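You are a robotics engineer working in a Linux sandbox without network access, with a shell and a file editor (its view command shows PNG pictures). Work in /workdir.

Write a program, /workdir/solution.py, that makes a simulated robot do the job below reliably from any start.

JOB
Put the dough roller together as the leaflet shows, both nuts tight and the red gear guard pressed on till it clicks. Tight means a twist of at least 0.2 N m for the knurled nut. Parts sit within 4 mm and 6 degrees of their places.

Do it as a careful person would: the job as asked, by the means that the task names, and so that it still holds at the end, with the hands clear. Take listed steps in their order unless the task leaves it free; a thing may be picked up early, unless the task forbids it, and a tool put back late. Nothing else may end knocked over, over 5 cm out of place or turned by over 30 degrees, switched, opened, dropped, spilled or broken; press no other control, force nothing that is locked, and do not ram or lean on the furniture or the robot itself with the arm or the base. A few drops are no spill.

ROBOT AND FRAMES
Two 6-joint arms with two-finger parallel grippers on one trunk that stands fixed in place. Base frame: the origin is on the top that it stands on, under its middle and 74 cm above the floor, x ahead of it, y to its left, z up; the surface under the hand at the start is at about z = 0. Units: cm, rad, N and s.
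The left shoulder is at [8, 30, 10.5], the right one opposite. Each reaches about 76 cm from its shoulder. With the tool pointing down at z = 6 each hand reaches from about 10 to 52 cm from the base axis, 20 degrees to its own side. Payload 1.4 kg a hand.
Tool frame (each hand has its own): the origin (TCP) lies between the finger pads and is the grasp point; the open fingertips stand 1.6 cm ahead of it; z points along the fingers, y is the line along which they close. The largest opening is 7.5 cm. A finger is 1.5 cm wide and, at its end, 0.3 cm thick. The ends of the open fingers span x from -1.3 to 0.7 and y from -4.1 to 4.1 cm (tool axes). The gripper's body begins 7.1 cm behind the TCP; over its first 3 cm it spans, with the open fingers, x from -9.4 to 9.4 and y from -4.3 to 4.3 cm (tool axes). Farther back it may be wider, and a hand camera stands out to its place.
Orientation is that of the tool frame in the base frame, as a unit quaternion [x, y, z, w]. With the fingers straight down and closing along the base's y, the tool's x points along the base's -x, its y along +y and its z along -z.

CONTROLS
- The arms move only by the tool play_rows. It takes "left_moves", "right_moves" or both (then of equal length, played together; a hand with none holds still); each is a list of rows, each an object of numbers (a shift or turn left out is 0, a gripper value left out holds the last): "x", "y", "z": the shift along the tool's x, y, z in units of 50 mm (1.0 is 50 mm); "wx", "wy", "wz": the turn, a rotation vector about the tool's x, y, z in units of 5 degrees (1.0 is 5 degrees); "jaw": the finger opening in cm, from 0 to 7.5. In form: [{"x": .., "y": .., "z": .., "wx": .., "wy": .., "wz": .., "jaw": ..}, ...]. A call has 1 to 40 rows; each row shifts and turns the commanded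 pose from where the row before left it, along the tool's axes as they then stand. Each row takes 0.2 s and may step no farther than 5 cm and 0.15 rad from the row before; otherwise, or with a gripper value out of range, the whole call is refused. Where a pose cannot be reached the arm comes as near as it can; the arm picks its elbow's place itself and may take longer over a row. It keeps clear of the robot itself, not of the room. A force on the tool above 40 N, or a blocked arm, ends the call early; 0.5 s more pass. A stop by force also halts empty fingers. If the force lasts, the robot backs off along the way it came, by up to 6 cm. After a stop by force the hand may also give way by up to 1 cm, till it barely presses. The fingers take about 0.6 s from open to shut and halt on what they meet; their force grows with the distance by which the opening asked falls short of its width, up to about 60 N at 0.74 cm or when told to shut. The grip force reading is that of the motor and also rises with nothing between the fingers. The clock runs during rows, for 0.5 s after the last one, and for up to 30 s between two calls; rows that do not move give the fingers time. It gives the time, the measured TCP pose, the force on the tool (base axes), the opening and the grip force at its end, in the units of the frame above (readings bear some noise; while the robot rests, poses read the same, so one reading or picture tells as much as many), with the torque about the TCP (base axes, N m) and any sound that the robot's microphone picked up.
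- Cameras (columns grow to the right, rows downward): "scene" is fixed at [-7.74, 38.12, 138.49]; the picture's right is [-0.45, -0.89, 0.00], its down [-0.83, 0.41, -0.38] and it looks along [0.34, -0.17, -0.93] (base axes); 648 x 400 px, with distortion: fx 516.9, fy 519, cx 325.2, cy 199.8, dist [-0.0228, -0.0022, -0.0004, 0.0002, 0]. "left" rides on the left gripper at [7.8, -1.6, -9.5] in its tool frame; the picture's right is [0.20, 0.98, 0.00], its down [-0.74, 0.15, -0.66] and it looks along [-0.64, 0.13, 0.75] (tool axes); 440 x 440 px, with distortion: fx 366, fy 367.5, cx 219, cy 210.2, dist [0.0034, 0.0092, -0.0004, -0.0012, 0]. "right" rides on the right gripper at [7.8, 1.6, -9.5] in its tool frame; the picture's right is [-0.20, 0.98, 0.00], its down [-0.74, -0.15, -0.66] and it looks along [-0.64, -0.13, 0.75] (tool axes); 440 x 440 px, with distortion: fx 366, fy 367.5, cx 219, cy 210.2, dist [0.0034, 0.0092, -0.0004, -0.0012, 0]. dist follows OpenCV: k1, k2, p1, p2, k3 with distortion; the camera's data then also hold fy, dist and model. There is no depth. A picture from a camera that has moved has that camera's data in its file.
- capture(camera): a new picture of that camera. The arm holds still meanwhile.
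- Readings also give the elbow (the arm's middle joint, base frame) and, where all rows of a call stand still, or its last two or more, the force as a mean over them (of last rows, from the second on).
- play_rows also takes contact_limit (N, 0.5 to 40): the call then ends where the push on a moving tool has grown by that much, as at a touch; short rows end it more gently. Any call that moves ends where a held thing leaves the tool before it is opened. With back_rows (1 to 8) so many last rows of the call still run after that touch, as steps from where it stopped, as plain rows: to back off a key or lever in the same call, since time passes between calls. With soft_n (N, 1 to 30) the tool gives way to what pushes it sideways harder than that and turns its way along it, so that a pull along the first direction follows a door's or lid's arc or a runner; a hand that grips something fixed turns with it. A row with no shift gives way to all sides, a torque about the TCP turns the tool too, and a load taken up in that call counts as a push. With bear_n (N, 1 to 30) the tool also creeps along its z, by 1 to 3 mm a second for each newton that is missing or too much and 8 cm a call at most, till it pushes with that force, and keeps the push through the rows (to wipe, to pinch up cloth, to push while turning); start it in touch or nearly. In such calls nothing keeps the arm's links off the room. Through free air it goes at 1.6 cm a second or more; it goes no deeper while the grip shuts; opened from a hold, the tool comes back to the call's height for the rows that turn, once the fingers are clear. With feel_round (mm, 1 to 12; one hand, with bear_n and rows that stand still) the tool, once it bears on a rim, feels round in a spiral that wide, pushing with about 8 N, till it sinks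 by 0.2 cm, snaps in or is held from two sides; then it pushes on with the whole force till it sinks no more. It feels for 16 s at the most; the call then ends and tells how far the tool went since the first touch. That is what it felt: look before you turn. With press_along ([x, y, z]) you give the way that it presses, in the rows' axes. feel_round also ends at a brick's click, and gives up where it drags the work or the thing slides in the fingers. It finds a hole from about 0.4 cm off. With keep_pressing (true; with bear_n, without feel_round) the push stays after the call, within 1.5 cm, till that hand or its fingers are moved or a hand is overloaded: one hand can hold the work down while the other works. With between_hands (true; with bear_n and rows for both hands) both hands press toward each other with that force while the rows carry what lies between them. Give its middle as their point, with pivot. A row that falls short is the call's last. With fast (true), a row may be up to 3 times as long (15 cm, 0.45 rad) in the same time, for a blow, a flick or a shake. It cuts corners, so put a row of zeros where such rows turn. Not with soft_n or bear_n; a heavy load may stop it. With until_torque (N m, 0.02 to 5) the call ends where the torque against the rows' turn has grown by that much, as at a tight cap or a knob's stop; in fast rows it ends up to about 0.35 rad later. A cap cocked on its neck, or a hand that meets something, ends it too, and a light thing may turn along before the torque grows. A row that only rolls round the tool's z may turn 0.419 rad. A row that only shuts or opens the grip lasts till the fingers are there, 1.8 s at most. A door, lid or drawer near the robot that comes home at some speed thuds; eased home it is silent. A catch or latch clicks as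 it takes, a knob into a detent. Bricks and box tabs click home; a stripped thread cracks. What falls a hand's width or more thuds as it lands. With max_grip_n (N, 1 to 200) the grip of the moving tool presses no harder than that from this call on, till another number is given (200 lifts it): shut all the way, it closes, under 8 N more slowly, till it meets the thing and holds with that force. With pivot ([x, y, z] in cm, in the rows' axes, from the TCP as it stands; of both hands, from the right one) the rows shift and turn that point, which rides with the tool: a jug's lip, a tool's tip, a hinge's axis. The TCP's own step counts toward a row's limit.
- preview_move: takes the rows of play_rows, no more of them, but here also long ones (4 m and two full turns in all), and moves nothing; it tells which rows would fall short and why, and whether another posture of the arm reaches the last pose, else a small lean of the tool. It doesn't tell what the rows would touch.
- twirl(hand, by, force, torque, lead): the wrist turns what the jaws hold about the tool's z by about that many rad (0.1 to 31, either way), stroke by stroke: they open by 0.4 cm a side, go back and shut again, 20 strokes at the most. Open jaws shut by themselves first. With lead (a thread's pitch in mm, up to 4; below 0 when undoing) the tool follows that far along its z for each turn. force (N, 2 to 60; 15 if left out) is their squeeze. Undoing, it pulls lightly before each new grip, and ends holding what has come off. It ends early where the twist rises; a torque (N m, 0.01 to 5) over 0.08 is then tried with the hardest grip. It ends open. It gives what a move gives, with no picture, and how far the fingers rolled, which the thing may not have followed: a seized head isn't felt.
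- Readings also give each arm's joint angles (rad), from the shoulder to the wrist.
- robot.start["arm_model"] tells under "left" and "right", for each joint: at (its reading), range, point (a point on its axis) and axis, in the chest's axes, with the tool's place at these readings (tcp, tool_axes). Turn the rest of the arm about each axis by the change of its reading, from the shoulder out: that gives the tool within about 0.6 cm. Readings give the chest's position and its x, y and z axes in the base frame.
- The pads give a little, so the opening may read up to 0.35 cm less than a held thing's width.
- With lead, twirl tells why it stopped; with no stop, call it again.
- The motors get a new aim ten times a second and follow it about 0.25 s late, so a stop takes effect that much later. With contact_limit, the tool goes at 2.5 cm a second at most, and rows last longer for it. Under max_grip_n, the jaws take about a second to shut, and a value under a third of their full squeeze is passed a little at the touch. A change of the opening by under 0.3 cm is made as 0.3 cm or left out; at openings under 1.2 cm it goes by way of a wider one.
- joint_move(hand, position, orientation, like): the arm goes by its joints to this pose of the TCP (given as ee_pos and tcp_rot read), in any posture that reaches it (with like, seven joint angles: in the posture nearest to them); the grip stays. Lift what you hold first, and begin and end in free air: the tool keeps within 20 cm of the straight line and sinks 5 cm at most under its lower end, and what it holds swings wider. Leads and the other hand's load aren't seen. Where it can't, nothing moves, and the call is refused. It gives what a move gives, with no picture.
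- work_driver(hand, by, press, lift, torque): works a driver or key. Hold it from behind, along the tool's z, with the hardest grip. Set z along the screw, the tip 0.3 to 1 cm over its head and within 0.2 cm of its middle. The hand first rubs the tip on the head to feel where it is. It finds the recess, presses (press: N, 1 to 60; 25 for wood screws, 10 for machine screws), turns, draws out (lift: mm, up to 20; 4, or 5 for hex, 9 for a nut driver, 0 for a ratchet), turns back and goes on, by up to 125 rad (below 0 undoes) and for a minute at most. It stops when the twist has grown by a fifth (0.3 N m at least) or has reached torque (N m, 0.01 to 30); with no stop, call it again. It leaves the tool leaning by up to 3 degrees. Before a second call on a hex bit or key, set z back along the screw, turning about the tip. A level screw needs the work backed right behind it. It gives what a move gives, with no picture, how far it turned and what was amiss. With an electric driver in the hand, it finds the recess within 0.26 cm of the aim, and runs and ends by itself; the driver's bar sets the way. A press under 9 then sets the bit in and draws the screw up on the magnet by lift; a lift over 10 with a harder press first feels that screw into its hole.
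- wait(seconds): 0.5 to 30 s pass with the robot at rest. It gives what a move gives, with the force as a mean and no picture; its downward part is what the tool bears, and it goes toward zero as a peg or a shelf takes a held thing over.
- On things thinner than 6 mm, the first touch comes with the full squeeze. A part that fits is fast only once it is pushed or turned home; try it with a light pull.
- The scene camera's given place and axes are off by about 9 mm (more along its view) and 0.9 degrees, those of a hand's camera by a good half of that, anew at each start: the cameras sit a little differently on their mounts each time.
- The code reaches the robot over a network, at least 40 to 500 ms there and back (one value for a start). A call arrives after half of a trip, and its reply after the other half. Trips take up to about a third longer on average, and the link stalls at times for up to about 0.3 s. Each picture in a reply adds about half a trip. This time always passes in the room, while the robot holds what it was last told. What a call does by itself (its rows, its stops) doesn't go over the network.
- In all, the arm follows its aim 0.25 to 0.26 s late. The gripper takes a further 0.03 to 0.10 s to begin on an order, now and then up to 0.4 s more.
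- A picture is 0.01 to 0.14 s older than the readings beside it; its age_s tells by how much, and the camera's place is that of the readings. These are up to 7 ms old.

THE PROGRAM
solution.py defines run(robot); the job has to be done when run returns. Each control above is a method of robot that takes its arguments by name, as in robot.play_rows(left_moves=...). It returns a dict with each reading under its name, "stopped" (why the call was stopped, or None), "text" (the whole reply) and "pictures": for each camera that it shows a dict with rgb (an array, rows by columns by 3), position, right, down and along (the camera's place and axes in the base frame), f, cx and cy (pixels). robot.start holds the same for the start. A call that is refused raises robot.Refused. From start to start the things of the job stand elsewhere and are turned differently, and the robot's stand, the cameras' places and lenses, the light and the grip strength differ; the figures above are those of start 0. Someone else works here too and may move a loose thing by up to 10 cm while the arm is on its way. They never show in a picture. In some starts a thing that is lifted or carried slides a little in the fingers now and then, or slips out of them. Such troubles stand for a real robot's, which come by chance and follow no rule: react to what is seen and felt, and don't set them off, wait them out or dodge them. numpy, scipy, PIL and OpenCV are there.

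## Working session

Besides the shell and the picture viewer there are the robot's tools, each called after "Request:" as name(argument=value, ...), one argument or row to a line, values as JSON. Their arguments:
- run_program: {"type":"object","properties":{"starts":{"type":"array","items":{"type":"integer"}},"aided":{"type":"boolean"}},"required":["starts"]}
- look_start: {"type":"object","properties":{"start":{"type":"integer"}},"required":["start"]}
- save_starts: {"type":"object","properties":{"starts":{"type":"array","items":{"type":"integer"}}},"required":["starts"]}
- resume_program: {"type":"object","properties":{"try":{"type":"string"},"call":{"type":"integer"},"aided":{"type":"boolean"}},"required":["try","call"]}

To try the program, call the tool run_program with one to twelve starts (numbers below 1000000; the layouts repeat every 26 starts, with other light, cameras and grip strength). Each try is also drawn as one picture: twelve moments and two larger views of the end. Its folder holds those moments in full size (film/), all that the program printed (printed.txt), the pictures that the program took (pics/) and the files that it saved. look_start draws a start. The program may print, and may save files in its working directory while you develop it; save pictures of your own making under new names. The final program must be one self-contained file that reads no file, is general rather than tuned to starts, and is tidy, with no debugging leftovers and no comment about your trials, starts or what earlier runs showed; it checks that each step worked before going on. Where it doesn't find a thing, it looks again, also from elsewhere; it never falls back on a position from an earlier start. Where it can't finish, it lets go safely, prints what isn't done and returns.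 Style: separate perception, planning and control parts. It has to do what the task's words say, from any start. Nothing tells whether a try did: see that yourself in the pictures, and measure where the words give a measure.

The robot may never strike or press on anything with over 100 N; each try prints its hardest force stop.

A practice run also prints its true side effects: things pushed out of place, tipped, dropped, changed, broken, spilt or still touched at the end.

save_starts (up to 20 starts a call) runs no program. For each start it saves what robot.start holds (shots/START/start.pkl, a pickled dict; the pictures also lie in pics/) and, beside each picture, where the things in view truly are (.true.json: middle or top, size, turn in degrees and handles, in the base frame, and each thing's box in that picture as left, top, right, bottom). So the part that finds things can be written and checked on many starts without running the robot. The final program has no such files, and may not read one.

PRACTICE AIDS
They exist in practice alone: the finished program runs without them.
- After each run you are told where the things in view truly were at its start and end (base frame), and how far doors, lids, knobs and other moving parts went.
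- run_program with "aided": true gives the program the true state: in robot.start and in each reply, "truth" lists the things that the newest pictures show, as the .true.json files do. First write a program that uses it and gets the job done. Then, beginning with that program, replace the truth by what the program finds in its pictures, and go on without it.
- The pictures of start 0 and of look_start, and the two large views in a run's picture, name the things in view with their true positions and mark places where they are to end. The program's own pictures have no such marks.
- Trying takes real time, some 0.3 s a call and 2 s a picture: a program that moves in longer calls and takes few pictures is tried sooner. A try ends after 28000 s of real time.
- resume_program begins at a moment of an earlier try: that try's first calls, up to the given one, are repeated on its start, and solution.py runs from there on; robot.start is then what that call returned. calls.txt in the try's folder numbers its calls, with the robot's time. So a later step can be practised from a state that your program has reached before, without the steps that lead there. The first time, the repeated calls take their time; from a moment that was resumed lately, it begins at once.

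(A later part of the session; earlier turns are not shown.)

```bash
cd /workdir; cat src/k_scout.py src/c_parts.py
```

```text
# ======================================================================================
# Control: looking for things
# ======================================================================================

SURVEY_ANGLES = (65 * DEG, 20 * DEG, 105 * DEG)


def sits(step, off):
    """Whether a part with this pose in its seat's axes is in its place. A nut may be anywhere on its stud, and for
    the guard its click is the finer proof."""
    corners, scale = step.kind.shape.corners, 2.5 if step.kind is GUARD else 1
    moved = apply(off, corners) - corners - UP * np.clip(off[2, 3], 0, STUD_TOP - step.seat[2, 3]) * (step.kind is NUT)
    return np.linalg.norm(moved.mean(0)) < 0.45 * scale and np.linalg.norm(moved, axis=1).max() < 0.75 * scale


class Scout:
    """Moves the arms so that the cameras show what is needed. One arm works at a time, while the other is parked."""

    def __init__(self, world, arms, sight):
        self.world, self.arms, self.sight, self.overview = world, arms, sight, sight.overview
        self.working, self.searched = None, collections.defaultdict(collections.Counter)

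    def stand_back(self, outward=SURVEY_ANGLES[0]):
        for side in sorted(SIDES, key=lambda side: side != self.working):
            self.arms.park(side, outward)

    def take_stock(self):
        self.sight.overlook()
        self.overview.take_stock()

    def survey(self):
        """Finds what is on the table, moving the arms out of the fixed camera's way."""
        self.overview.take_stock()
        for side in SIDES:
            self.arms.rise(side, max(0, 20 - self.world.tool(side)[2, 3]))
        for angle in SURVEY_ANGLES:
            self.stand_back(angle)
            self.world.things.clear()
            self.take_stock()
            if not any(kind.grips or kind is FRAME for kind in self.world.missing()):
                break

    def view(self, points, sides, used=(), near=None):
        """Brings the camera of one of these arms to where it shows some points, away from the postures used before.
        Returns that arm's side, or None."""
        world, least = self.world, max(19, 1.3 * np.linalg.norm(np.ptp(points, axis=0)))
        options = [(side, least + np.array(more)) for side in sides for more in ((0, 10), (10, 25))] + [(side, (45, 75)) for side in sides]
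        for side, ranges in options:
            close_to = near if near is not None and side == sides[0] else world.postures[side]
            posture = viewpoint(world, side, self.sight.mounts[side], points, ranges, used, close_to)
            if posture is not None:
                self.arms.park(other_side(side))
                self.working = side
                self.arms.travel(side, posture, FULL_OPENING)
                return side
        return None

    def views(self, points, sides, count, near=None):
        """Goes to one view of some points after the other, and yields the side of the arm that has it."""
        used = []
        while len(used) < count and (side := self.view(points, sides, used, near)):
            used.append(self.world.postures[side])
            yield side

    def nearer_first(self, point):
        return sorted(SIDES, key=lambda side: np.linalg.norm(point - shoulder(side)))

    def take_over(self, side):
        """Lets an arm work. The first time, it looks at the frame from a few places to learn how its readings are off."""
        self.arms.park(other_side(side))
        self.working, calibration = side, self.world.calibration
        for _ in () if calibration.count(side) else self.views(self.world.frame.middle[None], [side], 7):
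            self.sight.frame_in(self.sight.look(side))
            if calibration.count(side) >= 3:
                break

    def inspect(self, thing, hop):
        """Measures a loose part closely, from near the grip that is planned, until a view bears out what was thought before."""
        side, seen = hop.side if hop else self.nearer_first(thing.middle)[0], []
        self.take_over(side)
        near = eased(self.world, side, backed_off(hop.start @ hop.grip.pose, 7)) if hop else None
        for count, viewer in enumerate(self.views(thing.extent, [side, other_side(side)], 3, near)):
            T = self.sight.recognise_around(viewer, thing)
            if T is not None:
                seen.append(thing.pose)
                thing.pose, thing.exact = T, True
            if T is not None and any(thing.kind.lie_alike(T, earlier) for earlier in seen) or count and not seen:
                break
        if not seen:
            self.overview.refuted.append(thing)
            self.overview.forget(thing)
            self.world.lose(thing)
            raise Lost('the %s is not where it was' % thing.kind.name)

    def confirm(self, side, step):
        """Checks that the part that has just been let go sits in its place."""
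        thing, seen = self.world.seated[step], None
        for _ in itertools.chain([side], self.views(thing.extent, [side], 2)):
            off = self.sight.off_seat(side, step, thing)
            if off is not None:
                if sits(step, off):
                    return
                seen = off
        self.world.unseat(step)
        if seen is None:
            self.world.lose(thing)
            raise Lost('the %s is not to be seen on the frame' % thing.kind.name)
        thing.pose = self.world.seat(step) @ seen
        raise Setback('the %s does not sit in its place' % thing.kind.name)

    def find(self, kind):
        """Sees to it that a loose thing of this kind is known: by the fixed camera if it can, or else by the hands' cameras."""
        for angle in SURVEY_ANGLES:
            if not self.world.loose(kind):
                self.stand_back(angle)
                self.take_stock()
        if not self.world.loose(kind) and not self.hunt(kind):
            self.overview.refuted.clear()
            raise Setback('no %s is to be found' % kind.name)

    def found_seated(self, step):
        """Looks whether a part that has gone astray has ended up in its place after all."""
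        world, thing = self.world, Thing(step.kind, self.world.seat(step))
        for side in self.views(thing.extent, self.nearer_first(thing.middle), 2):
            off = self.sight.off_seat(side, step, thing, 0.5)
            if off is not None:
                thing.pose = world.seat(step) @ off
                world.things.append(thing)
                if sits(step, off) and step.kind is not GUARD:
                    world.set_in(step, thing)
                return True
        return False

    def hunt(self, kind):
        """Looks over the table with the hands' cameras: first where the fixed one cannot see, and where the part was lost."""
        world, spots = self.world, self.world.spots
        doubt = np.where(self.overview.shows(spots), 0.1, 1.0)
        if kind in world.strayed:
            near_frame = world.frame and np.linalg.norm((world.strayed[kind] - world.frame.middle)[:2]) < 14
            if near_frame and any(self.found_seated(step) for step in world.open_steps(kind)):
                return True
            doubt *= 1 + 20 * np.exp(-np.linalg.norm((spots - world.strayed[kind])[:, :2], axis=1) / 8)
        close, searched = cKDTree(spots).query_ball_point(spots, 7), self.searched[kind]
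        for _ in range(8):
            left = doubt * 0.2 ** np.array([searched[tuple(spot)] for spot in spots])
            target = np.argmax([left[some].sum() for some in close])
            searched.update(map(tuple, spots[close[target]]))
            if side := self.view(spots[target][None], self.nearer_first(spots[target])):
                searched.update(map(tuple, spots[self.sight.search_with(side)]))
                if world.loose(kind):
                    searched.clear()
                    return True
        return False


# ======================================================================================
# The things on the table, and the leaflet's steps
# ======================================================================================

BOTH = (-1, 1)
UPRIGHT_X, UPRIGHT_TOP, STUD_Y, STUD_TOP, SLOT_FLOOR = 7.1, 11.19, -2.5, 13.8, 4.5
WING_TOP, PLATE_Y, PLATE_PIN_TOP, BASE_TOP, BLOCK_TOP = 7.39, 6.61, 8.6, 1.4, 2.8
NUT_WIDTH = 2.7
HALF_TURN = pose(R=rot_z(np.pi))


@dataclass(eq=False)
class Grip:
    """The tool's pose in a part's axes, the part's width there, and how much the grip is disliked."""
    pose: np.ndarray
    width: float
    cost: float


@dataclass(eq=False)
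class Kind:
    """`twins` are the turns that leave it looking the same, `usual` the ways it is laid out, `rests` the ways it can lie
    on the bare table, and `behind` is what stands unseen behind it. `turning` holds the grips for setting it upright."""
    name: str
    shape: Shape
    count: int = 1
    twins: list = field(default_factory=lambda: [np.eye(4)])
    rests: list = field(default_factory=lambda: [np.eye(4)])
    grips: list = field(default_factory=list)
    turning: list = field(default_factory=list)
    usual: list = None
    round_about: int = None
    behind: list = field(default_factory=list)

    def __post_init__(self):
        self.usual = self.usual or self.rests[:1]
        self.ways = self.usual + [rest for rest in self.rests if rest is not self.usual[0]]

    def is_upright(self, T):
        return not self.turning or max((T @ twin)[2, 2] for twin in self.twins) > 0.8

    def period(self, rest):
        """The least turn on the table after which it looks the same, when it lies in this way."""
        if self.round_about is not None and abs(rest[2, self.round_about]) > 0.99:
            return 1e-3
        return np.pi if self.round_about is None and len(self.twins) > 1 and abs(rest[2, 2]) > 0.999 else 2 * np.pi

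    def lie_alike(self, T, other):
        shift, turn = distance(*(place @ pose(self.shape.middle) for place in (self.twin_nearest(T, other), other)))
        return shift < 2.0 and turn < 22 * DEG

    def twin_nearest(self, T, other):
        """The pose that looks like T and is turned most like the other pose."""
        if self.round_about is None:
            return max((T @ twin for twin in self.twins), key=lambda t: np.trace(t[:3, :3].T @ other[:3, :3]))
        D = T[:3, :3].T @ other[:3, :3]
        i, j = (self.round_about + 1) % 3, (self.round_about + 2) % 3
        return T @ pose(R=turns(self.round_about, np.arctan2(D[j, i] - D[i, j], D[i, i] + D[j, j])))


def lying(shape, *rotations):
    return [pose((0, 0, -(shape.corners @ R.T)[:, 2].min()), R) for R in rotations]


def grips_at(tip, across, toward, width, cost=0.0, pitches=(0, 10, 20, 30, 40, 46, 51, -10, -20, -30, -36, -41)):
    """Grips that close along `across` with the fingertips at `tip`, pointing about along `toward`."""
    grips = []
    across, toward = np.array(across, float), np.array(toward, float)
    for s, pitch in itertools.product(BOTH, pitches):
        R = np.c_[np.cross(s * across, toward), s * across, toward] @ rot_y(-pitch * DEG)
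        point = np.array(tip) - toward * 0.5 * abs(np.sin(pitch * DEG))
        grips.append(Grip(pose(point - R @ [0.13, 0, FINGERTIP], R), width, cost + (pitch / 20) ** 2 + (pitch < 0) * 0.3))
    return grips


def grips_round(point, across, toward, width, angles=(37.5, 52.5)):
    """Grips that close along `across` with the pads on a point, at these angles from `toward` and its quarter turns."""
    return [Grip(pose(point, np.c_[np.cross(s * across, toward), s * across, toward] @ rot_y((a + quarter) * DEG))
                 @ pose((0, 0, 0.6 - FINGERTIP)), width, 0.8) for s in BOTH for a in angles for quarter in range(0, 360, 90)]


X, Y, Z = np.eye(3)
ON_SIDE, ON_FACE, UPSIDE_DOWN = rot_x(np.pi / 2), rot_y(np.pi / 2), rot_x(np.pi)


def frame_kind():
    solids = [box((-9.89, 12.39), (-8.39, 8.39), (0.16, 1.38), 'blue'), box((9.0, 11.04), (-2.15, 2.15), (1.38, BLOCK_TOP), 'red')]
    for x in (-UPRIGHT_X, UPRIGHT_X):
        xs = (x - 0.776, x + 0.776)
        solids += [box(xs, (-3.565, 3.565), (1.38, 4.48), 'blue'),
                   rod((x, STUD_Y), 0.26, 2, UPRIGHT_TOP, STUD_TOP, 'steel', sides=12),
                   rod((x, -STUD_Y), 0.26, 2, UPRIGHT_TOP, 12.2, 'steel', sides=12)]
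        for s in BOTH:
            wing = [(s * 3.565, 4.07), (s * 3.565, WING_TOP), (s * 8.775, WING_TOP), (s * 8.775, 6.7)]
            solids += [box(xs, (s * 1.338, s * 3.565), (4.48, UPRIGHT_TOP), 'blue'), prism(wing, 0, *xs, 'blue'),
                       rod((x, s * PLATE_Y), 0.26, 2, WING_TOP, PLATE_PIN_TOP, 'steel', sides=12)]
    label = ring([(-5.04, -8.03), (5.04, -8.03), (5.04, -6.0), (-5.04, -6.0)], 2, 1.38)
    return Kind('frame', Shape(solids, [label], 0.25))


def bearing_kind(name, height, paint, tips):
    floor, solids = height - 1.44, []
    for xs, half in (((-1.2, -0.89), 1.79), ((-0.89, 0.89), 1.23), ((0.89, 1.2), 1.79)):
        solids.append(box(xs, (-half, half), (0.04, floor), paint))
        for s in BOTH:
            outline = [(0.675, floor), (half, floor), (half, height - 0.03), (0.855, height - 0.03), (0.675, height - 0.36)]
            solids.append(prism(np.array(outline) * [s, 1], 0, *xs, paint))
    shape = Shape(solids, spacing=0.1)
    grips = [grip for y, z, cost in tips for grip in grips_at((0, y, z), X, -Z, 2.4, cost)]
    grips += [grip for x in (-1.05, 1.05) for grip in grips_at((x, 0, tips[0][1]), Y, -Z, 3.6, 2.0)]
    turning = grips_round((0, 0, min(height / 2, floor - 0.1)), X, -Z, 2.4) + grips_round(shape.middle, Y, -Z, 3.6)
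    return Kind(name, shape, 2, [np.eye(4), HALF_TURN], lying(shape, np.eye(3), ON_SIDE, ON_FACE, UPSIDE_DOWN), grips, turning)


def roll_kind(name, wheel):
    solids = [rod((0, 0), 2.0, 0, -5.58, 5.58, 'steel', sides=32), rod((0, 0), 2.2, 0, 9.4, 10.4, 'white'),
              rod((0, 0), 0.6, 0, -11.7 if wheel else -8.6, 9.4, 'steel', sides=16)]
    solids += [rod((0, 0), 2.0, 0, s * 5.58, s * 5.78, 'steel', 1.8, sides=32) for s in BOTH]
    if wheel:
        solids.append(rod((0, 0), 3.92, 0, -12.75, -11.7, 'black', sides=32))
    grips = [grip for x in (0, -1.2, 1.2, -2.4, 2.4) for grip in grips_at((x, 0, -1.0), Y, -Z, 4.0, 0.25 * x * x)]
    twins = [pose(R=rot_x(a * DEG)) for a in (0, 15, -15, 30, -30, 45, -45)]
    shape = Shape(solids)
    return Kind(name, shape, 1, twins, lying(shape, rot_y((4.4 if wheel else -0.7) * DEG)), grips, usual=[pose((0, 0, 4.6))], round_about=0)


def cap_kind():
    holes = [ring(circle((0, s * STUD_Y), 0.378, 16), 2, z) for s in BOTH for z in (0, 1.2)]
    shape = Shape([box((-0.89, 0.89), (-3.785, 3.785), (0, 1.2), 'steel')], holes, 0.1)
    grips = [grip for y, cost in ((STUD_Y, 0), (-STUD_Y, 0.5)) for grip in grips_at((0, y, 0.2), X, -Z, 1.8, cost)]
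    turning = grips_round((0, 2.9, 0.6), X, -Z, 1.8) + grips_round((0, 3.1, 0.6), Z, X, 1.2)
    twins = [turn @ flip for turn in (np.eye(4), HALF_TURN) for flip in (np.eye(4), pose((0, 0, 1.2), UPSIDE_DOWN))]
    return Kind('cap', shape, 2, twins, lying(shape, np.eye(3), ON_FACE, ON_SIDE), grips, turning)


def nut_kind():
    solids = [rod((0, 0), 0.75, 2, 0, 0.62, 'brass'), rod((0, 0), 1.394, 2, 0.62, 1.57, 'brass', sides=32),
              rod((0, 0), 0.837, 2, 1.69, 1.7, 'steel')]
    shape = Shape(solids, [ring(circle((0, 0), 0.327), 2, z) for z in (0, 1.7)], 0.08)
    twins = [pose(R=rot_z(a * DEG)) for a in range(0, 360, 20)]
    rests = lying(shape, np.eye(3), UPSIDE_DOWN, ON_FACE, rot_y(45 * DEG))
    grips = grips_at((0, 0, 0.35), Y, -Z, NUT_WIDTH)[:12] + grips_at((0, 0, 0.75), Y, -Z, NUT_WIDTH, 1.0, (47, 52))[:2]
    return Kind('nut', shape, 2, twins, rests, grips, grips_round((0, 0, 1.05), Y, -Z, NUT_WIDTH)[:8], round_about=2)


def guard_kind():
    shape = Shape([box((0.99, 1.23), (-2.77, 2.77), (0, 11.88), 'red'), box((-1.23, 1.23), (-2.77, 2.77), (11.64, 11.88), 'red')]
                  + [box((-1.23, 1.23), (s * 2.53, s * 2.77), (0, 11.88), 'red') for s in BOTH])
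    grips = [grip for x, z, cost in ((0.2, 9.6, 0), (0.6, 10.4, 0.5), (0.2, 8.0, 0.5), (0.9, 10.8, 1.2), (0.7, 8.8, 0.8), (-0.3, 10.4, 0.8))
             for grip in grips_at((x, 0, z), Y, -Z, 5.6, cost, range(-70, 50, 10))]
    grips += [grip for s in BOTH for grip in grips_at((0, s * 1.9, 10.9), X, -Z, 2.5, 2.0, range(-30, 70, 10))]
    turning = [grip for z in (1.8, 6.0, 10.0) for grip in grips_round((0.2, 0, z), Y, -Z, 5.6, range(0, 90, 15))]
    turning += [grip for s in BOTH for grip in grips_round((0, s * 2.3, 11.2), X, -Z, 2.5, range(0, 90, 15))]
    rests = lying(shape, np.eye(3), ON_FACE, ON_FACE.T, ON_SIDE, ON_SIDE.T, UPSIDE_DOWN)
    return Kind('guard', shape, 1, rests=rests, grips=grips, turning=turning)


def plate_kind():
    holes = [ring(circle((s * UPRIGHT_X, 0), 0.39, 16), 2, 0.48) for s in BOTH]
    shape = Shape([box((-8, 8), (-2.5, 2.5), (0.02, 0.48), 'white')]
                  + [box((s * 5.41, s * 5.78), (-2.5, 2.5), (0.48, 1.68), 'white') for s in BOTH], holes)
    grips = [grip for x in (0, -1.5, 1.5) for grip in grips_at((x, 0, 0.04), Y, -Z, 5.0, 0.6 + 0.3 * x * x)]
    grips += [grip for s in BOTH for y in (0, -1.0, 1.0, -2.0, 2.0)
              for grip in grips_at((s * 5.6, y, 0.68), X, -Z, 0.4, 0.3 * y * y, (0, 10, 20, 27, 32, 36, 40, -10, -20))]
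    usual = lying(shape, np.eye(3), rot_x(15 * DEG), rot_y(7 * DEG)) + [pose(1.2 * UP)]
    return Kind('plate', shape, 2, [np.eye(4), HALF_TURN], usual[:1], grips, usual=usual)


def roll_rest_kind():
    solids = [box((-8.5, 8.5), (-6, 6), (0, 0.4), 'brown')]
    for x, y in itertools.product((-6.9, 6.9), (-4.5, 4.5)):
        solids.append(box((x - 0.5, x + 0.5), (y - 1.2, y + 1.2), (0.4, 4.0), 'brown'))
        solids += [box((x - 0.5, x + 0.5), (y + s * 0.7, y + s * 1.2), (4.0, 4.8), 'brown') for s in BOTH]
    return Kind('roll rest', Shape(solids, spacing=0.3), twins=[np.eye(4), HALF_TURN])


def plate_rest_kind():
    solids = [box((s * 3.5, s * 4.5), (-7.2, 7.2), (0, 1.2), 'brown') for s in BOTH] + [box((-3.5, 3.5), (-0.5, 0.5), (0, 0.8), 'brown')]
    return Kind('plate rest', Shape(solids, spacing=0.3), twins=[np.eye(4), HALF_TURN])


def leaflet_kind():
    sheet = prism([(0, 0), (0.6, 0), (13.6, 26.5), (13, 26.7)], 0, -21, 21, 'steel')
    prop = prism([(8, 15), (19.5, 0), (8, 0)], 0, -19, 19, 'steel')
    return Kind('leaflet', Shape([sheet], spacing=0.6), behind=[prop, box((-150, 150), (19, 40), (0, 150), 'wall')])


FRAME, CAP, NUT, GUARD, PLATE = frame_kind(), cap_kind(), nut_kind(), guard_kind(), plate_kind()
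SHORT_BEARING = bearing_kind('short bearing', 2.4, 'brass', [(0, 0.22, 0), (1.2, 0.9, 1.0), (-1.2, 0.9, 1.0), (1.5, 0.9, 2.0), (-1.5, 0.9, 2.0)])
TALL_BEARING = bearing_kind('tall bearing', 4.2, 'black', [(0, 1.7, 0)])
PLAIN_ROLL, WHEEL_ROLL = roll_kind('plain roll', False), roll_kind('handwheel roll', True)
ROLL_REST, PLATE_REST, LEAFLET = roll_rest_kind(), plate_rest_kind(), leaflet_kind()
ROLLING_PIN = Kind('rolling pin', Shape([rod((0, 2.75), 2.75, 0, -13, 13, 'wood'), rod((0, 2.75), 1.3, 0, -21, 21, 'wood')], spacing=0.5),
                   twins=[np.eye(4), HALF_TURN])
BY_SIZE = [[LEAFLET], [FRAME], [WHEEL_ROLL, PLAIN_ROLL, PLATE], [GUARD], [ROLL_REST], [PLATE_REST], [ROLLING_PIN],
           [CAP, TALL_BEARING, SHORT_BEARING, NUT]]


@dataclass(eq=False)
class Step:
    """A part's place in the frame's axes. `way` holds the shifts from that place, in their order, through which the
    part comes to it; at the last one it is still free. `catch` is how far above its place a thread or clip stops it."""
    kind: Kind
    seat: np.ndarray
    way: list
    catch: float = 0.0

    @property
    def legs(self):
        return list(zip(self.way, self.way[1:] + [np.r_[self.way[-1][:2], self.catch]]))


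def straight_down(kind, x, y, z, *levels, catch=0.0):
    return Step(kind, pose((x, y, z)), [UP * (level - z) for level in levels], catch)


# The steps in the leaflet's order; those within one list may come in either order.
ENDS = (-UPRIGHT_X, UPRIGHT_X)
STAGES = [
    [straight_down(SHORT_BEARING, x, 0, SLOT_FLOOR, UPRIGHT_TOP + 0.45) for x in ENDS],
    [straight_down(PLAIN_ROLL, 0, 0, SLOT_FLOOR + 1.56, UPRIGHT_TOP + 1.2, SLOT_FLOOR + 4.6)],
    [straight_down(TALL_BEARING, x, 0, SLOT_FLOOR + 2.4, UPRIGHT_TOP + 0.45) for x in ENDS],
    [straight_down(WHEEL_ROLL, 0, 0, SLOT_FLOOR + 5.76, UPRIGHT_TOP + 1.9)],
    [straight_down(CAP, x, 0, UPRIGHT_TOP, STUD_TOP + 0.4) for x in ENDS],
    [straight_down(NUT, x, STUD_Y, UPRIGHT_TOP + 1.2, STUD_TOP + 0.4, catch=0.6) for x in ENDS],
    [Step(GUARD, pose((10.15, 0, BASE_TOP)), [np.array([2.0, 0, 2.3]), np.array([0.35, 0, 2.3])], catch=0.6)],
    [straight_down(PLATE, 0, s * PLATE_Y, WING_TOP, PLATE_PIN_TOP + 0.45) for s in BOTH]]


@dataclass(eq=False)
class Thing:
    """Something on the table. `exact` tells that a hand's camera has measured it since it last moved."""
    kind: Kind
    pose: np.ndarray
    exact: bool = False

    @property
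    def middle(self):
        return apply(self.pose, self.kind.shape.middle)

    @property
    def lowest(self):
        return apply(self.pose, self.kind.shape.corners)[:, 2].min()

    @property
    def extent(self):
        """The corners of the box around it."""
        return apply(self.pose, list(itertools.product(*zip(self.kind.shape.low, self.kind.shape.high))))

    @property
    def bulk(self):
        """The solids to keep clear of."""
        return [solid.moved(self.pose) for solid in self.kind.shape.solids + self.kind.behind]
```

```bash
cd /workdir; cat src/l_handler.py src/m_job.py
```

```text
# ======================================================================================
# Control: handling the parts
# ======================================================================================

SEATED, ASTRAY = 0.42, 0.7
NUT_SQUEEZE, NUT_TWIST = 40, 0.33
CLIP_FORCE = 24


class Handler:
    """Picks parts up, puts them down, fits them to the frame and makes them fast."""

    def __init__(self, world, arms, sight):
        self.world, self.arms, self.sight = world, arms, sight

    def pick(self, hop):
        world, arms, side, grip, thing = self.world, self.arms, hop.side, hop.grip, hop.thing
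        thing.pose = hop.start
        opening = widest_opening(world, side, thing, thing.pose @ grip.pose, grip.width)
        arms.travel_to(side, backed_off(thing.pose @ grip.pose), opening)
        gone = self.sight.is_gone(side, thing)
        T, thing.exact = thing.pose @ grip.pose, False
        if gone or not has_room(world, side, T, [thing]):
            raise Setback('the %s is not where the hand expects it' % thing.kind.name)
        arms.settle(side, arms.within_reach(side, backed_off(T, APPROACH - 0.3)))
        if arms.settle(side, arms.within_reach(side, T), 12) > 0.6:
            raise Setback('the fingers do not get round the %s' % thing.kind.name)
        if not arms.shut_on(side, grip.width):
            arms.set_jaw(side, opening)
            raise Setback('the fingers missed the %s' % thing.kind.name)
        self.sight.overview.forget(thing)
        play = step_to(world.tool(side), T) * [1, 0, 1, 0, 1, 0]
        world.holds[side], thing.exact = Hold(thing, nudged(np.eye(4), play) @ inv(grip.pose), grip.width), True
        self.lift(side)
        if not self.sight.held_in(self.sight.look(side)):
            raise Setback('the %s does not sit well between the fingers' % thing.kind.name)

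    def lift(self, side):
        """Lifts the held part clear of everything. If it does not come, lets go of it where it is."""
        thing = self.world.holds[side].thing
        T = self.arms.within_reach(side, shifted(self.world.tool(side), UP * lift_to_clear(self.world, thing)))
        if not self.arms.feel_to(side, T, 20):
            self.let_go(side)
            raise Setback('the %s does not come up' % thing.kind.name)

    def let_go(self, side):
        """Opens the fingers and draws them up clear of the part."""
        self.arms.unload(side)
        hold, self.world.holds[side] = self.world.holds[side], None
        hold.thing.exact = False
        self.sight.overview.forget(hold.thing)
        self.arms.set_jaw(side, opened(hold.width, TIGHT_GAP))
        tips = apply(self.world.tool(side), fingers(3.0).corners)[:, 2].min()
        self.arms.rise(side, np.clip(hold.thing.extent[:, 2].max() - tips + 1, 2.2, 8))

    def put_down(self, side, place):
        hold = self.world.holds[side]
        self.arms.travel_to(side, shifted(place @ inv(hold.pose), UP * APPROACH))
        self.sight.held_in(self.sight.look(side))
        self.arms.glide(side, self.arms.within_reach(side, shifted(place @ inv(hold.pose), UP * 0.8)))
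        self.lower(side, 2.1)

    def lower(self, side, depth):
        """Lowers the held part until it bears on something, and lets go of it."""
        thing = self.world.holds[side].thing
        self.arms.feel_to(side, self.arms.within_reach(side, shifted(self.world.tool(side), -UP * depth)), 6, 0.25)
        self.world.strayed[thing.kind] = thing.middle
        self.let_go(side)

    def misplacement(self, side, place):
        """Looks at the held part and the frame. Returns how the part is off a place in the frame's axes, as a shift
        and an angle, and the tool's pose that puts it there."""
        picture, hold = self.sight.look(side), self.world.holds[side]
        self.sight.held_in(picture)
        frame = self.sight.frame_in(picture)
        T = self.arms.within_reach(side, frame @ place @ inv(hold.pose), (frame @ place)[:3, 3])
        return (inv(frame) @ hold.thing.pose - place)[:3, 3], distance(self.world.tool(side), T)[1], T

    def line_up(self, side, place):
        """Brings the held part to a free place in the frame's axes. Returns the tool's pose for that."""
        for _ in range(4):
            shift, angle, T = self.misplacement(side, place)
            if np.linalg.norm(shift[:2]) < 0.3 and abs(shift[2]) < 0.5 and angle < 1.2 * DEG:
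                break
            self.arms.glide(side, T)
        return T

    def insert(self, side, start, place, overshoot):
        """Moves the held part from a free place in the frame's axes into a narrow one. Friction leaves the hand off its aim
        by the same amount whenever it comes the same way, so the miss of one try is made good in the next."""
        world, arms, hold, aim = self.world, self.arms, self.world.holds[side], None
        lead = (start - place)[:3, 3]
        back, way = unit(lead), -world.frame.pose[:3, :3] @ unit(lead)
        for attempt in range(14):
            if aim is None:
                aim, length, held = self.line_up(side, start), np.linalg.norm(lead), hold.pose
            if not has_room(world, side, world.frame.pose @ place @ inv(hold.pose)):
                raise Setback('the %s has shifted too far in the fingers' % hold.thing.kind.name)
            stir = 0.6 * (attempt % 3 == 2)
            arms.tap(side, aim, way, 1.15, stir)
            shift, angle, T = self.misplacement(side, place)
            if SEATED < shift @ back < length - 0.65 and np.linalg.norm(np.cross(shift, back)) < ASTRAY:
                arms.feel_to(side, shifted(T, way * overshoot), 8, 0.4)
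                shift, angle, T = self.misplacement(side, place)
            left, (slid, swung) = shift @ back, distance(held, hold.pose)
            if np.linalg.norm(np.cross(shift, back)) > ASTRAY or left >= SEATED and (slid > 0.5 or swung > 3 * DEG):
                arms.feel_to(side, arms.within_reach(side, shifted(world.tool(side), way * (left - np.linalg.norm(lead)))), 15)
                aim = None
            elif left < SEATED:
                return
            elif left < length - 0.65:
                length = left + 0.4
                aim = arms.within_reach(side, shifted(T, -way * length))
            elif not stir:
                here, there = hold.thing.pose, shifted(T @ hold.pose, -way * left)
                aim = shifted(turned(aim, here[:3, 3], yaw_of(there @ inv(here))), (there - here)[:3, 3])
        raise Setback('the %s does not go in' % hold.thing.kind.name)

    def clip_on(self, side, seat):
        """Sets the held part right over its clip and presses it down until it clicks."""
        hold, above = self.world.holds[side], shifted(seat, 0.35 * UP)
        aim = shifted(self.misplacement(side, above)[2], 0.35 * UP)
        for attempt in range(15):
            self.arms.tap(side, aim, -UP, 0.35)
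            shift, angle, T = self.misplacement(side, above)
            if shift[2] > 0.8 or np.abs(shift[:2]).max() > ASTRAY:
                break
            aim = self.arms.within_reach(side, T @ inv(self.world.tool(side)) @ aim, hold.thing.pose[:3, 3])
            ready = np.abs(shift[:2]).max() < 0.13 and angle < 1.5 * DEG
            if (ready or attempt % 3 == 2) and self.arms.press_to_click(side, CLIP_FORCE + attempt // 2):
                return
        raise Setback('the %s does not click' % hold.thing.kind.name)

    def fit(self, hop):
        """Brings the held part along its way to its seat, and lets go of it there."""
        world, side, step, hold = self.world, hop.side, hop.step, self.world.holds[hop.side]
        seat = step.kind.twin_nearest(step.seat, inv(world.frame.pose) @ hop.goal)
        entries = [world.frame.pose @ shifted(seat, step.way[0] + UP * extra) @ inv(hold.pose) for extra in (1.2, 0.7, 0.2)]
        self.arms.travel_to(side, next((T for T in entries if self.arms.reaches(side, T)), entries[-1]))
        passed = []
        try:
            for start, end in step.legs:
                passed.append(shifted(seat, start))
                self.insert(side, passed[-1], shifted(seat, end), 0.5 * (start is step.way[-1] and step.kind is not GUARD))
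            if step.kind is NUT:
                self.start_thread(side, step)
            elif step.kind is GUARD:
                self.clip_on(side, seat)
        except Setback:
            for place in passed[::-1] if world.holds[side] else ():
                self.arms.feel_to(side, self.arms.within_reach(side, world.frame.pose @ place @ inv(hold.pose)), 15)
            raise
        world.set_in(step, hop.thing)
        self.let_go(side)

    def start_thread(self, side, step):
        """Gives the held nut, which sits on its stud's smooth tip, its first turn."""
        world = self.world
        tools, fine = circling(world, side, world.holds[side].thing, shifted(world.tool(side), -UP * 0.4), world.seat(step)[:3, 3])
        self.arms.through(side, tools[:np.r_[True, fine[1:], False].argmin()], pressing=True)

    def tighten(self, side, step, stroke):
        """Turns a nut down, stroke by stroke, until it has reached its seat and its twist stops a stroke at once."""
        world, arms, nut, opening = self.world, self.arms, self.world.seated[step], opened(NUT_WIDTH, TIGHT_GAP + 0.2)
        arms.travel_to(side, backed_off(pose(nut.pose[:3, 3]) @ stroke[0], 2.2), opening)
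        for _ in range(10 * 60 // len(stroke)):
            arms.glide(side, pose(nut.pose[:3, 3]) @ stroke[0])
            off = self.sight.off_seat(side, step, nut)
            if off is not None:
                world.slack[step] = np.clip(off[2, 3], 0, step.catch + 0.2)
            world.refresh()
            tools = pose(nut.pose[:3, 3]) @ stroke
            if not arms.shut_on(side, NUT_WIDTH, NUT_SQUEEZE):
                arms.set_jaw(side, opening, max_grip_n=200)
                world.lose(world.unseat(step))
                raise Lost('the nut is not on its stud')
            stopped = arms.through(side, tools[1:], until_torque=NUT_TWIST)
            reached = np.argmin([distance(T, world.tool(side))[1] for T in tools])
            arms.set_jaw(side, opening, max_grip_n=200)
            if stopped and reached < 5 and world.slack[step] < 0.3:
                del world.slack[step]
                return arms.rise(side, APPROACH)
            arms.through(side, tools[reached::-1])
        raise Setback('the nut does not get tight')


# ======================================================================================
# The job
# ======================================================================================

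class Job:
    """Works through the leaflet. After a setback it frees the hands, takes stock and goes on from what it then knows."""

    MOST_TRIES, MOST_SETBACKS = 80, 24

    def __init__(self, robot):
        self.world = World()
        self.arms = Arms(robot, self.world)
        self.sight = Sight(robot, self.world, self.arms)
        self.scout = Scout(self.world, self.arms, self.sight)
        self.handler = Handler(self.world, self.arms, self.sight)
        self.failed, self.setbacks = [], 0

    def steps_due(self):
        """What is left of the first stage that is not done."""
        return next(filter(None, ([step for step in stage if not self.world.is_done(step)] for stage in STAGES)), [])

    def dislike(self, kind, side, grip):
        """A change of arms costs a little; a grip like one that has failed costs more."""
        alike = [distance(twin @ hop.grip.pose, grip.pose) for hop in self.failed if hop.thing.kind is kind and hop.side == side
                 for twin in kind.twins[:1]]
        return 0.8 * (side != self.scout.working) + sum(2.0 * np.exp(-shift - turn / (20 * DEG)) for shift, turn in alike)

    def plan(self, things, aside=False):
        return best_hop([GripPlanner(self.world, thing, step, functools.partial(self.dislike, thing.kind), aside)
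                         for thing in things for step in self.world.open_steps(thing.kind)])

    def next_hop(self, kind):
        """The next carry toward putting a part of this kind on the frame, with that part or one in the way."""
        world, scout = self.world, self.scout
        thing = about_to_be_shut_in(world)
        if not thing:
            scout.find(kind)
        things, aside = [thing] if thing else world.loose(kind), False
        for _ in range(3):
            if not things:
                return None
            hop = self.plan(things, aside)
            thing = hop.thing if hop else min(things, key=lambda thing: thing.exact)
            scout.inspect(thing, hop)
            hop = self.plan([thing], aside)
            in_the_way = lying_on(world, thing) or (None if hop else crowding(world, thing))
            if not in_the_way:
                if hop and (hop.cost < GripPlanner.DEAD_END or aside or thing.kind is not kind):
                    return hop
                break
            things, aside = [in_the_way], in_the_way.kind is not kind
        raise Setback('no way to bring the %s to its place' % thing.kind.name)

    def carry(self, hop):
        self.scout.take_over(hop.side)
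        try:
            self.handler.pick(hop)
            if hop.final:
                self.handler.fit(hop)
                self.scout.confirm(hop.side, hop.step)
            else:
                self.handler.put_down(hop.side, hop.goal)
        except Setback as setback:
            if not isinstance(setback, Lost):
                self.failed.append(hop)
            raise

    def tighten(self, step):
        strokes = {side: longest_stroke(self.world, side, self.world.seated[step]) for side in SIDES}
        side = max(SIDES, key=lambda side: len(strokes[side]) * (1.5 if side == self.scout.working else 1))
        if len(strokes[side]) < 8:
            raise Setback('no room to turn the nut')
        self.scout.take_over(side)
        self.handler.tighten(side, step, strokes[side])

    def advance(self):
        """Tightens one nut or carries one part."""
        steps = self.steps_due()
        if any(self.world.holds.values()):
            self.free_hands()
        self.scout.take_stock()
        self.scout.find(FRAME)
        for step in steps:
            if step in self.world.slack:
                return self.tighten(step)
        if hop := self.next_hop(steps[0].kind):
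            self.carry(hop)

    def free_hands(self):
        """Puts down what is held, on a free spot if there is a way to one, and draws the arms back."""
        for side, hold in self.world.holds.items():
            if hold:
                try:
                    self.handler.lift(side)
                    hop = self.plan([hold.thing], aside=True)
                    if hop:
                        self.handler.put_down(side, hop.goal)
                finally:
                    if self.world.holds[side]:
                        self.handler.lower(side, hold.thing.lowest + 1)
            elif side == self.scout.working:
                self.arms.rise(side, APPROACH)
        self.scout.stand_back()

    def attempt(self, action):
        """Returns whether the action went through. If it did not, the hands are freed for what comes next."""
        for first, doing in zip((True, False, False), (action, self.free_hands, self.free_hands)):
            try:
                doing()
                return first
            except Exception as trouble:
                print('Setback:', trouble)
                self.setbacks += first
        return False

    def run(self):
        any(self.attempt(self.scout.survey) for _ in range(3))
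        for _ in range(self.MOST_TRIES):
            if self.steps_due() and self.setbacks < self.MOST_SETBACKS:
                self.attempt(self.advance)
        self.attempt(self.scout.stand_back)
        undone = [step.kind.name for stage in STAGES for step in stage if not self.world.is_done(step)]
        print('Not done: ' + ', '.join(undone) if undone else 'The dough roller is assembled.')


def run(robot):
    Job(robot).run()
```

```bash
cd /workdir; cat src/j_arms.py src/f_world.py src/e_calibration.py
```

```text
# ======================================================================================
# Control: moving the arms
# ======================================================================================

OUT_OF_REACH = 'out of reach'


def row_for(step):
    return dict(zip(('x', 'y', 'z', 'wx', 'wy', 'wz'), map(float, np.r_[step[:3] / 5, step[3:] / (5 * DEG)])))


def rows_between(A, B):
    shift, turn = distance(A, B)
    poses = [blend(A, B, t) for t in np.linspace(0, 1, int(max(shift / 4.8, turn / 0.145)) + 2)]
    return [row_for(step_to(a, b)) for a, b in zip(poses, poses[1:])]


def paced(count):
    """Shares of a way of `count` full steps, with shorter steps at both ends."""
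    rows = int(np.ceil(count)) + 3
    steps = np.minimum(np.minimum(np.arange(1, rows + 1), np.arange(rows, 0, -1)), 3.0)
    return np.cumsum(steps) / steps.sum()


class Arms:
    """Moves the arms. Every move starts from the measured pose, so an error left by one is made good by the next."""

    def __init__(self, robot, world):
        self.robot, self.world, self.read, self.asked, self.forces, self.sounds = robot, world, {}, {}, {}, ''
        self.take(robot.start)

    def take(self, reply):
        self.sounds += str(reply.get('heard') or '')
        for side in SIDES:
            self.world.openings[side], self.forces[side] = reply[side + '_opening'], np.array(reply[side + '_contact_force'])
            self.world.postures[side] = np.delete(reply[side + '_joint angles'], 2)
            self.note(side, pose(reply[side + '_ee_pos'], Rotation.from_quat(reply[side + '_tcp_rot']).as_matrix()))

    def note(self, side, read):
        """Takes in the tool's pose as it reads, which tells the joint angles more finely than their own readings do."""
        self.read[side], posture = read, posture_for(side, read)
        if np.abs(posture - self.world.postures[side]).max() < 0.05:
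            self.world.postures[side] = posture
        self.world.refresh()

    def send(self, side, rows, **options):
        try:
            reply = self.robot.play_rows(**{side + '_moves': rows}, **options)
        except self.robot.Refused as refusal:
            raise Setback('a move was refused: %s' % refusal)
        self.take(reply)
        hold = self.world.holds[side]
        if hold and self.world.openings[side] < min(0.4 * hold.width, 0.5):
            self.world.drop(side)
            raise Lost('the %s slipped out of the fingers' % hold.thing.kind.name)
        return reply

    def play(self, side, poses, jaw=None, pressing=False, **options):
        """Takes the tool through poses, given as they are to read. Returns why it stopped early, if it did.
        After `pressing`, the next move starts from the last pose asked."""
        start = self.asked.pop(side, self.read[side])
        rows = [row for a, b in zip([start] + poses, poses) for row in rows_between(a, b)]
        if jaw is not None:
            rows[0]['jaw'] = float(jaw)
        for k in range(0, len(rows), 40):
            reply = self.send(side, rows[k:k + 40], **options)
            if reply['stopped']:
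                return reply['stopped']
            if any(OUT_OF_REACH in key for key in reply):
                return OUT_OF_REACH
        if pressing:
            self.asked[side] = poses[-1]
        return None

    def set_jaw(self, side, opening, **options):
        self.send(side, [{'jaw': float(opening)}, {}], **options)

    def shut_on(self, side, width, squeeze=200):
        """Shuts the fingers. Returns whether they have met something of this width."""
        self.set_jaw(side, 0, max_grip_n=squeeze)
        return max(width - 0.55, 0.4 * width) < self.world.openings[side] < width + 0.3

    def follow(self, side, postures, jaw=None):
        """Goes along straight lines in joint space."""
        poses = []
        for a, b in zip([self.world.postures[side], *postures], postures):
            tools = tool_at(side, np.linspace(a, b, 9))
            shift, turn = 8 * np.max([distance(*pair) for pair in zip(tools, tools[1:])], 0)
            poses += list(tool_at(side, a + paced(max(shift / 3.5, turn / 0.13))[:, None] * (b - a)))
        return self.play(side, poses, jaw)

    def is_at(self, side, posture):
        shift, turn = distance(self.read[side], tool_at(side, posture))
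        return shift < 1.5 and turn < 4 * DEG

    def travel(self, side, goal, jaw=None):
        """Goes to a posture by a free path. The jaws move on the way if there is room at its start, or else at its end."""
        if goal is None:
            raise Setback('the %s arm does not reach' % side)
        world = self.world
        early = jaw if jaw and Surroundings(world, side).gaps(world.postures[side][None], FULL_OPENING)[0] > 1.5 else None
        for _ in range(3):
            stopped = self.follow(side, find_path(world, side, goal, early or world.openings[side]), early)
            if stopped and stopped != OUT_OF_REACH:
                raise Setback('the %s arm was stopped: %s' % (side, stopped))
            if self.is_at(side, goal):
                if jaw and abs(world.openings[side] - jaw) > 0.3:
                    self.set_jaw(side, jaw)
                return
        raise Setback('the %s arm fell short' % side)

    def travel_to(self, side, T, jaw=None):
        self.travel(side, eased(self.world, side, T), jaw)

    def park(self, side, outward=65 * DEG):
        goal = parking(self.world, side, outward)
        if not self.is_at(side, goal):
            self.travel(side, goal)

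    def reading_for(self, side, T):
        posture = self.world.calibration.posture(side, T)
        if leeway(posture) < -0.04:
            raise Setback('the %s arm does not reach' % side)
        return tool_at(side, posture)

    def glide(self, side, T, pace=1.5, **options):
        """Goes to a true pose in a straight line, by `pace` cm a row at most."""
        start, goal = self.read[side], self.reading_for(side, T)
        shift, turn = distance(start, goal)
        count = int(max(shift / pace, turn / 0.07)) + 1
        return self.play(side, [blend(start, goal, (k + 1) / count) for k in range(count)], **options)

    def settle(self, side, T, limit=None):
        """Goes to a pose, by feel if a limit is given, and again while friction leaves the tool off it. Returns the miss."""
        for _ in range(3):
            free = self.feel_to(side, T, limit) if limit else not self.glide(side, T)
            miss = distance(self.world.tool(side), T)[0]
            if miss < 0.35 or not free:
                break
        return miss

    def reaches(self, side, T):
        return leeway(self.world.calibration.posture(side, T)) > 0.04

    def within_reach(self, side, T, about=None):
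        """The tool pose T, leant where the arm would not reach it otherwise; if nothing helps, the pose that the tool has."""
        goal = eased(self.world, side, T, about)
        return self.world.tool(side) if goal is None else self.world.calibration.true_tool(side, goal)

    def rise(self, side, height):
        """Draws the tool back upward."""
        T = self.world.tool(side)
        self.through(side, [self.within_reach(side, backed_off(T, h)) for h in np.linspace(0, height, int(height / 1.2) + 2)[1:]])

    def through(self, side, poses, **options):
        return self.play(side, [self.reading_for(side, T) for T in poses], **options)

    def feel_to(self, side, T, limit, pace=0.5):
        """Glides until something stops the tool. The joints' friction can feign a touch, so it tries again while it gets on."""
        for attempt in range(5):
            before = self.world.tool(side)
            if not self.glide(side, T, pace, contact_limit=limit):
                return True
            if attempt and distance(before, self.world.tool(side))[0] < 0.2:
                break
        return False

    def tap(self, side, T, way, depth, stir=0.0):
        """Shakes the joints' friction off just short of the pose T, then goes `depth` beyond it along a way. With `stir`
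        it goes on in a spiral that wide, so that a part that has landed beside its hole finds it."""
        fading, share = np.linspace(0.9, 0, 10), np.linspace(0, 1, 21 if stir else 1)[1:]
        shifts = [(0, 0, -0.3)] * 2 + [(0.55 * f * np.cos(14 * f), 0.55 * f * np.sin(14 * f), -0.3) for f in fading]
        shifts += [(0, 0, z) for z in np.linspace(-0.3, depth, 8)[1:]]
        shifts += [(stir * min(1, 2 * s, 6 - 6 * s) * np.cos(18 * s), stir * min(1, 2 * s, 6 - 6 * s) * np.sin(18 * s), depth) for s in share]
        across, start = unit(np.cross(way, Y + Z)), self.reading_for(side, T)
        axes = np.array([across, np.cross(across, way), way])
        return self.play(side, [shifted(start, shift @ axes) for shift in np.array(shifts)], pressing=True)

    def press_to_click(self, side, most):
        """Presses down harder and harder, up to a force, and keeps the tool from drifting aside. Returns whether it clicked."""
        start, self.sounds = self.read[side], ''
        for _ in range(10):
            drift = ((self.read[side] - start)[:3, 3] * [1, 1, 0]).clip(-0.3, 0.3)
            stopped = self.play(side, [shifted(self.asked.get(side, self.read[side]), -0.6 * UP - 0.6 * drift)], pressing=True)
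            if 'snap' in self.sounds or 'click' in self.sounds:
                return True
            if stopped or self.forces[side][2] > most:
                break
        return False

    def unload(self, side):
        """Stops pressing, and stays where the tool is."""
        if side in self.asked:
            self.play(side, [self.read[side]])


# ======================================================================================
# What is known
# ======================================================================================

class Setback(Exception):
    """Something did not work out; the job takes stock and tries again in another way."""


class Lost(Setback):
    """A part is no longer where it was; the job takes stock and goes after it."""


@dataclass(eq=False)
class Hold:
    """A thing between the fingers, and its pose in the tool's axes."""
    thing: Thing
    pose: np.ndarray
    width: float


class World:
    """What is known about the robot and the things around it. `seated` tells which thing each step has put on the frame,
    `slack` how far those that are not yet fast stand above their seats, `strayed` where a part of a kind was lost,
    and `spots` where the bare table is within reach."""

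    def __init__(self):
        self.calibration = Calibration()
        self.things, self.seated, self.slack, self.strayed = [], {}, {}, {}
        self.postures, self.openings, self.holds = {}, {}, dict.fromkeys(SIDES)
        self.outline, self.spots = None, None

    @property
    def frame(self):
        return next((thing for thing in self.things if thing.kind is FRAME), None)

    def tool(self, side):
        return self.calibration.true_tool(side, self.postures[side])

    def seat(self, step):
        return shifted(self.frame.pose @ step.seat, UP * self.slack.get(step, 0))

    def is_done(self, step):
        return step in self.seated and step not in self.slack

    def open_steps(self, kind):
        return [step for stage in STAGES for step in stage if step.kind is kind and step not in self.seated]

    def due_before(self, kind):
        """The parts that are yet to go on the frame before those of a kind do, as they will sit there."""
        earlier = itertools.takewhile(lambda stage: stage[0].kind is not kind, STAGES)
        return [Thing(step.kind, self.seat(step)) for stage in earlier for step in stage if step not in self.seated]

    def is_held(self, thing):
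        return any(hold and hold.thing is thing for hold in self.holds.values())

    def loose(self, kind=None):
        """The things of a kind, or the parts of any kind, that are not yet on the frame."""
        return [thing for thing in self.things
                if (thing.kind is kind if kind else thing.kind.grips) and thing not in self.seated.values()]

    def missing(self):
        return [kind for group in BY_SIZE for kind in group for _ in range(kind.count - sum(t.kind is kind for t in self.things))]

    def add(self, kind, T):
        self.things.append(Thing(kind, T))
        if kind is FRAME:
            self.calibration.start_over(T)
            self.refresh()

    def set_in(self, step, thing):
        self.seated[step] = thing
        if step.kind is NUT:
            self.slack[step] = step.catch

    def unseat(self, step):
        self.slack.pop(step, None)
        return self.seated.pop(step)

    def lose(self, thing):
        self.things.remove(thing)
        self.strayed[thing.kind] = thing.middle

    def drop(self, side):
        """Takes it that the held thing has fallen straight down, until a picture tells better."""
        thing, self.holds[side] = self.holds[side].thing, None
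        thing.pose, thing.exact = shifted(thing.pose, -UP * thing.lowest), False
        self.strayed[thing.kind] = thing.middle

    def refresh(self):
        """Lets the frame follow the calibration, the seated parts the frame and the held ones their hands."""
        if self.frame:
            self.frame.pose = self.calibration.frame
            for step, thing in self.seated.items():
                thing.pose = self.seat(step)
        for side, hold in self.holds.items():
            if hold:
                hold.thing.pose = self.tool(side) @ hold.pose


# ======================================================================================
# Perception: where the hands truly are
# ======================================================================================

class Calibration:
    """Learns each arm's joint offsets and the shift of its foot from its camera's views of the frame."""

    SPREAD = np.r_[np.array([0.6, 0.7, 0.5, 2.0, 1.3, 2.6]) * DEG, 0.45, 0.3, 0.12]
    FRAME_SPREAD = np.array([0.3, 0.3, 1.5 * DEG])
    TOOL_SAG = pose((-0.12, 0.0, -0.15))
    PIVOT = pose((0, 0, 8))
    SLOP = np.diag(np.r_[[0.06] * 3, [0.1 * DEG] * 3] ** 2)

    def __init__(self):
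        self.errors = {side: np.zeros(9) for side in SIDES}
        self.start_over(np.eye(4))

    def start_over(self, frame):
        """Begins anew from the pose at which the frame has been found."""
        self.found_at, self.frame_error, self.views = np.array([*frame[:2, 3], yaw_of(frame)]), np.zeros(3), []

    def true_tool(self, side, q, errors=None):
        errors = self.errors[side] if errors is None else errors
        return pose(errors[6:]) @ tool_at(side, q + errors[:6]) @ self.TOOL_SAG

    def posture(self, side, T):
        """The joint readings at which the tool truly has this pose (or these poses)."""
        errors = self.errors[side]
        return posture_for(side, pose(-errors[6:]) @ T @ inv(self.TOOL_SAG)) - errors[:6]

    def count(self, side):
        return sum(view[0] == side for view in self.views)

    @property
    def frame(self):
        return flat_pose(*self.found_at + self.frame_error)

    def add(self, side, q, seen, information):
        """Takes in the frame's pose in the tool's axes, as seen at the joint readings q. Of many views from
        nearly one posture, only the newest counts."""
        spread = np.linalg.inv(carried(information, self.PIVOT) + np.eye(6)) + self.SLOP
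        self.views = [view for view in self.views if view[0] != side or np.abs(view[1] - q).max() > 4 * DEG]
        self.views.append((side, q, seen @ self.PIVOT, np.linalg.cholesky(np.linalg.inv(spread)).T))
        self.solve()

    def solve(self):
        sides, postures, seen, weights = (np.array(column) for column in zip(*self.views))

        def misfit(x):
            tools = np.zeros_like(seen)
            for side, errors in zip(SIDES, x[:18].reshape(2, 9) * self.SPREAD):
                tools[sides == side] = self.true_tool(side, postures[sides == side], errors)
            D = inv(flat_pose(*self.found_at + x[18:] * self.FRAME_SPREAD) @ self.PIVOT) @ tools @ seen
            steps = np.c_[D[:, :3, 3], Rotation.from_matrix(D[:, :3, :3]).as_rotvec()]
            return np.r_[np.einsum('nij,nj->ni', weights, steps).ravel(), x]

        x = np.r_[np.concatenate([self.errors[side] / self.SPREAD for side in SIDES]), self.frame_error / self.FRAME_SPREAD]
        for loss in ('linear', 'soft_l1'):
            x = least_squares(misfit, x, loss=loss, f_scale=2.5, max_nfev=10).x
        self.errors = dict(zip(SIDES, x[:18].reshape(2, 9) * self.SPREAD))
        self.frame_error = x[18:] * self.FRAME_SPREAD
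```

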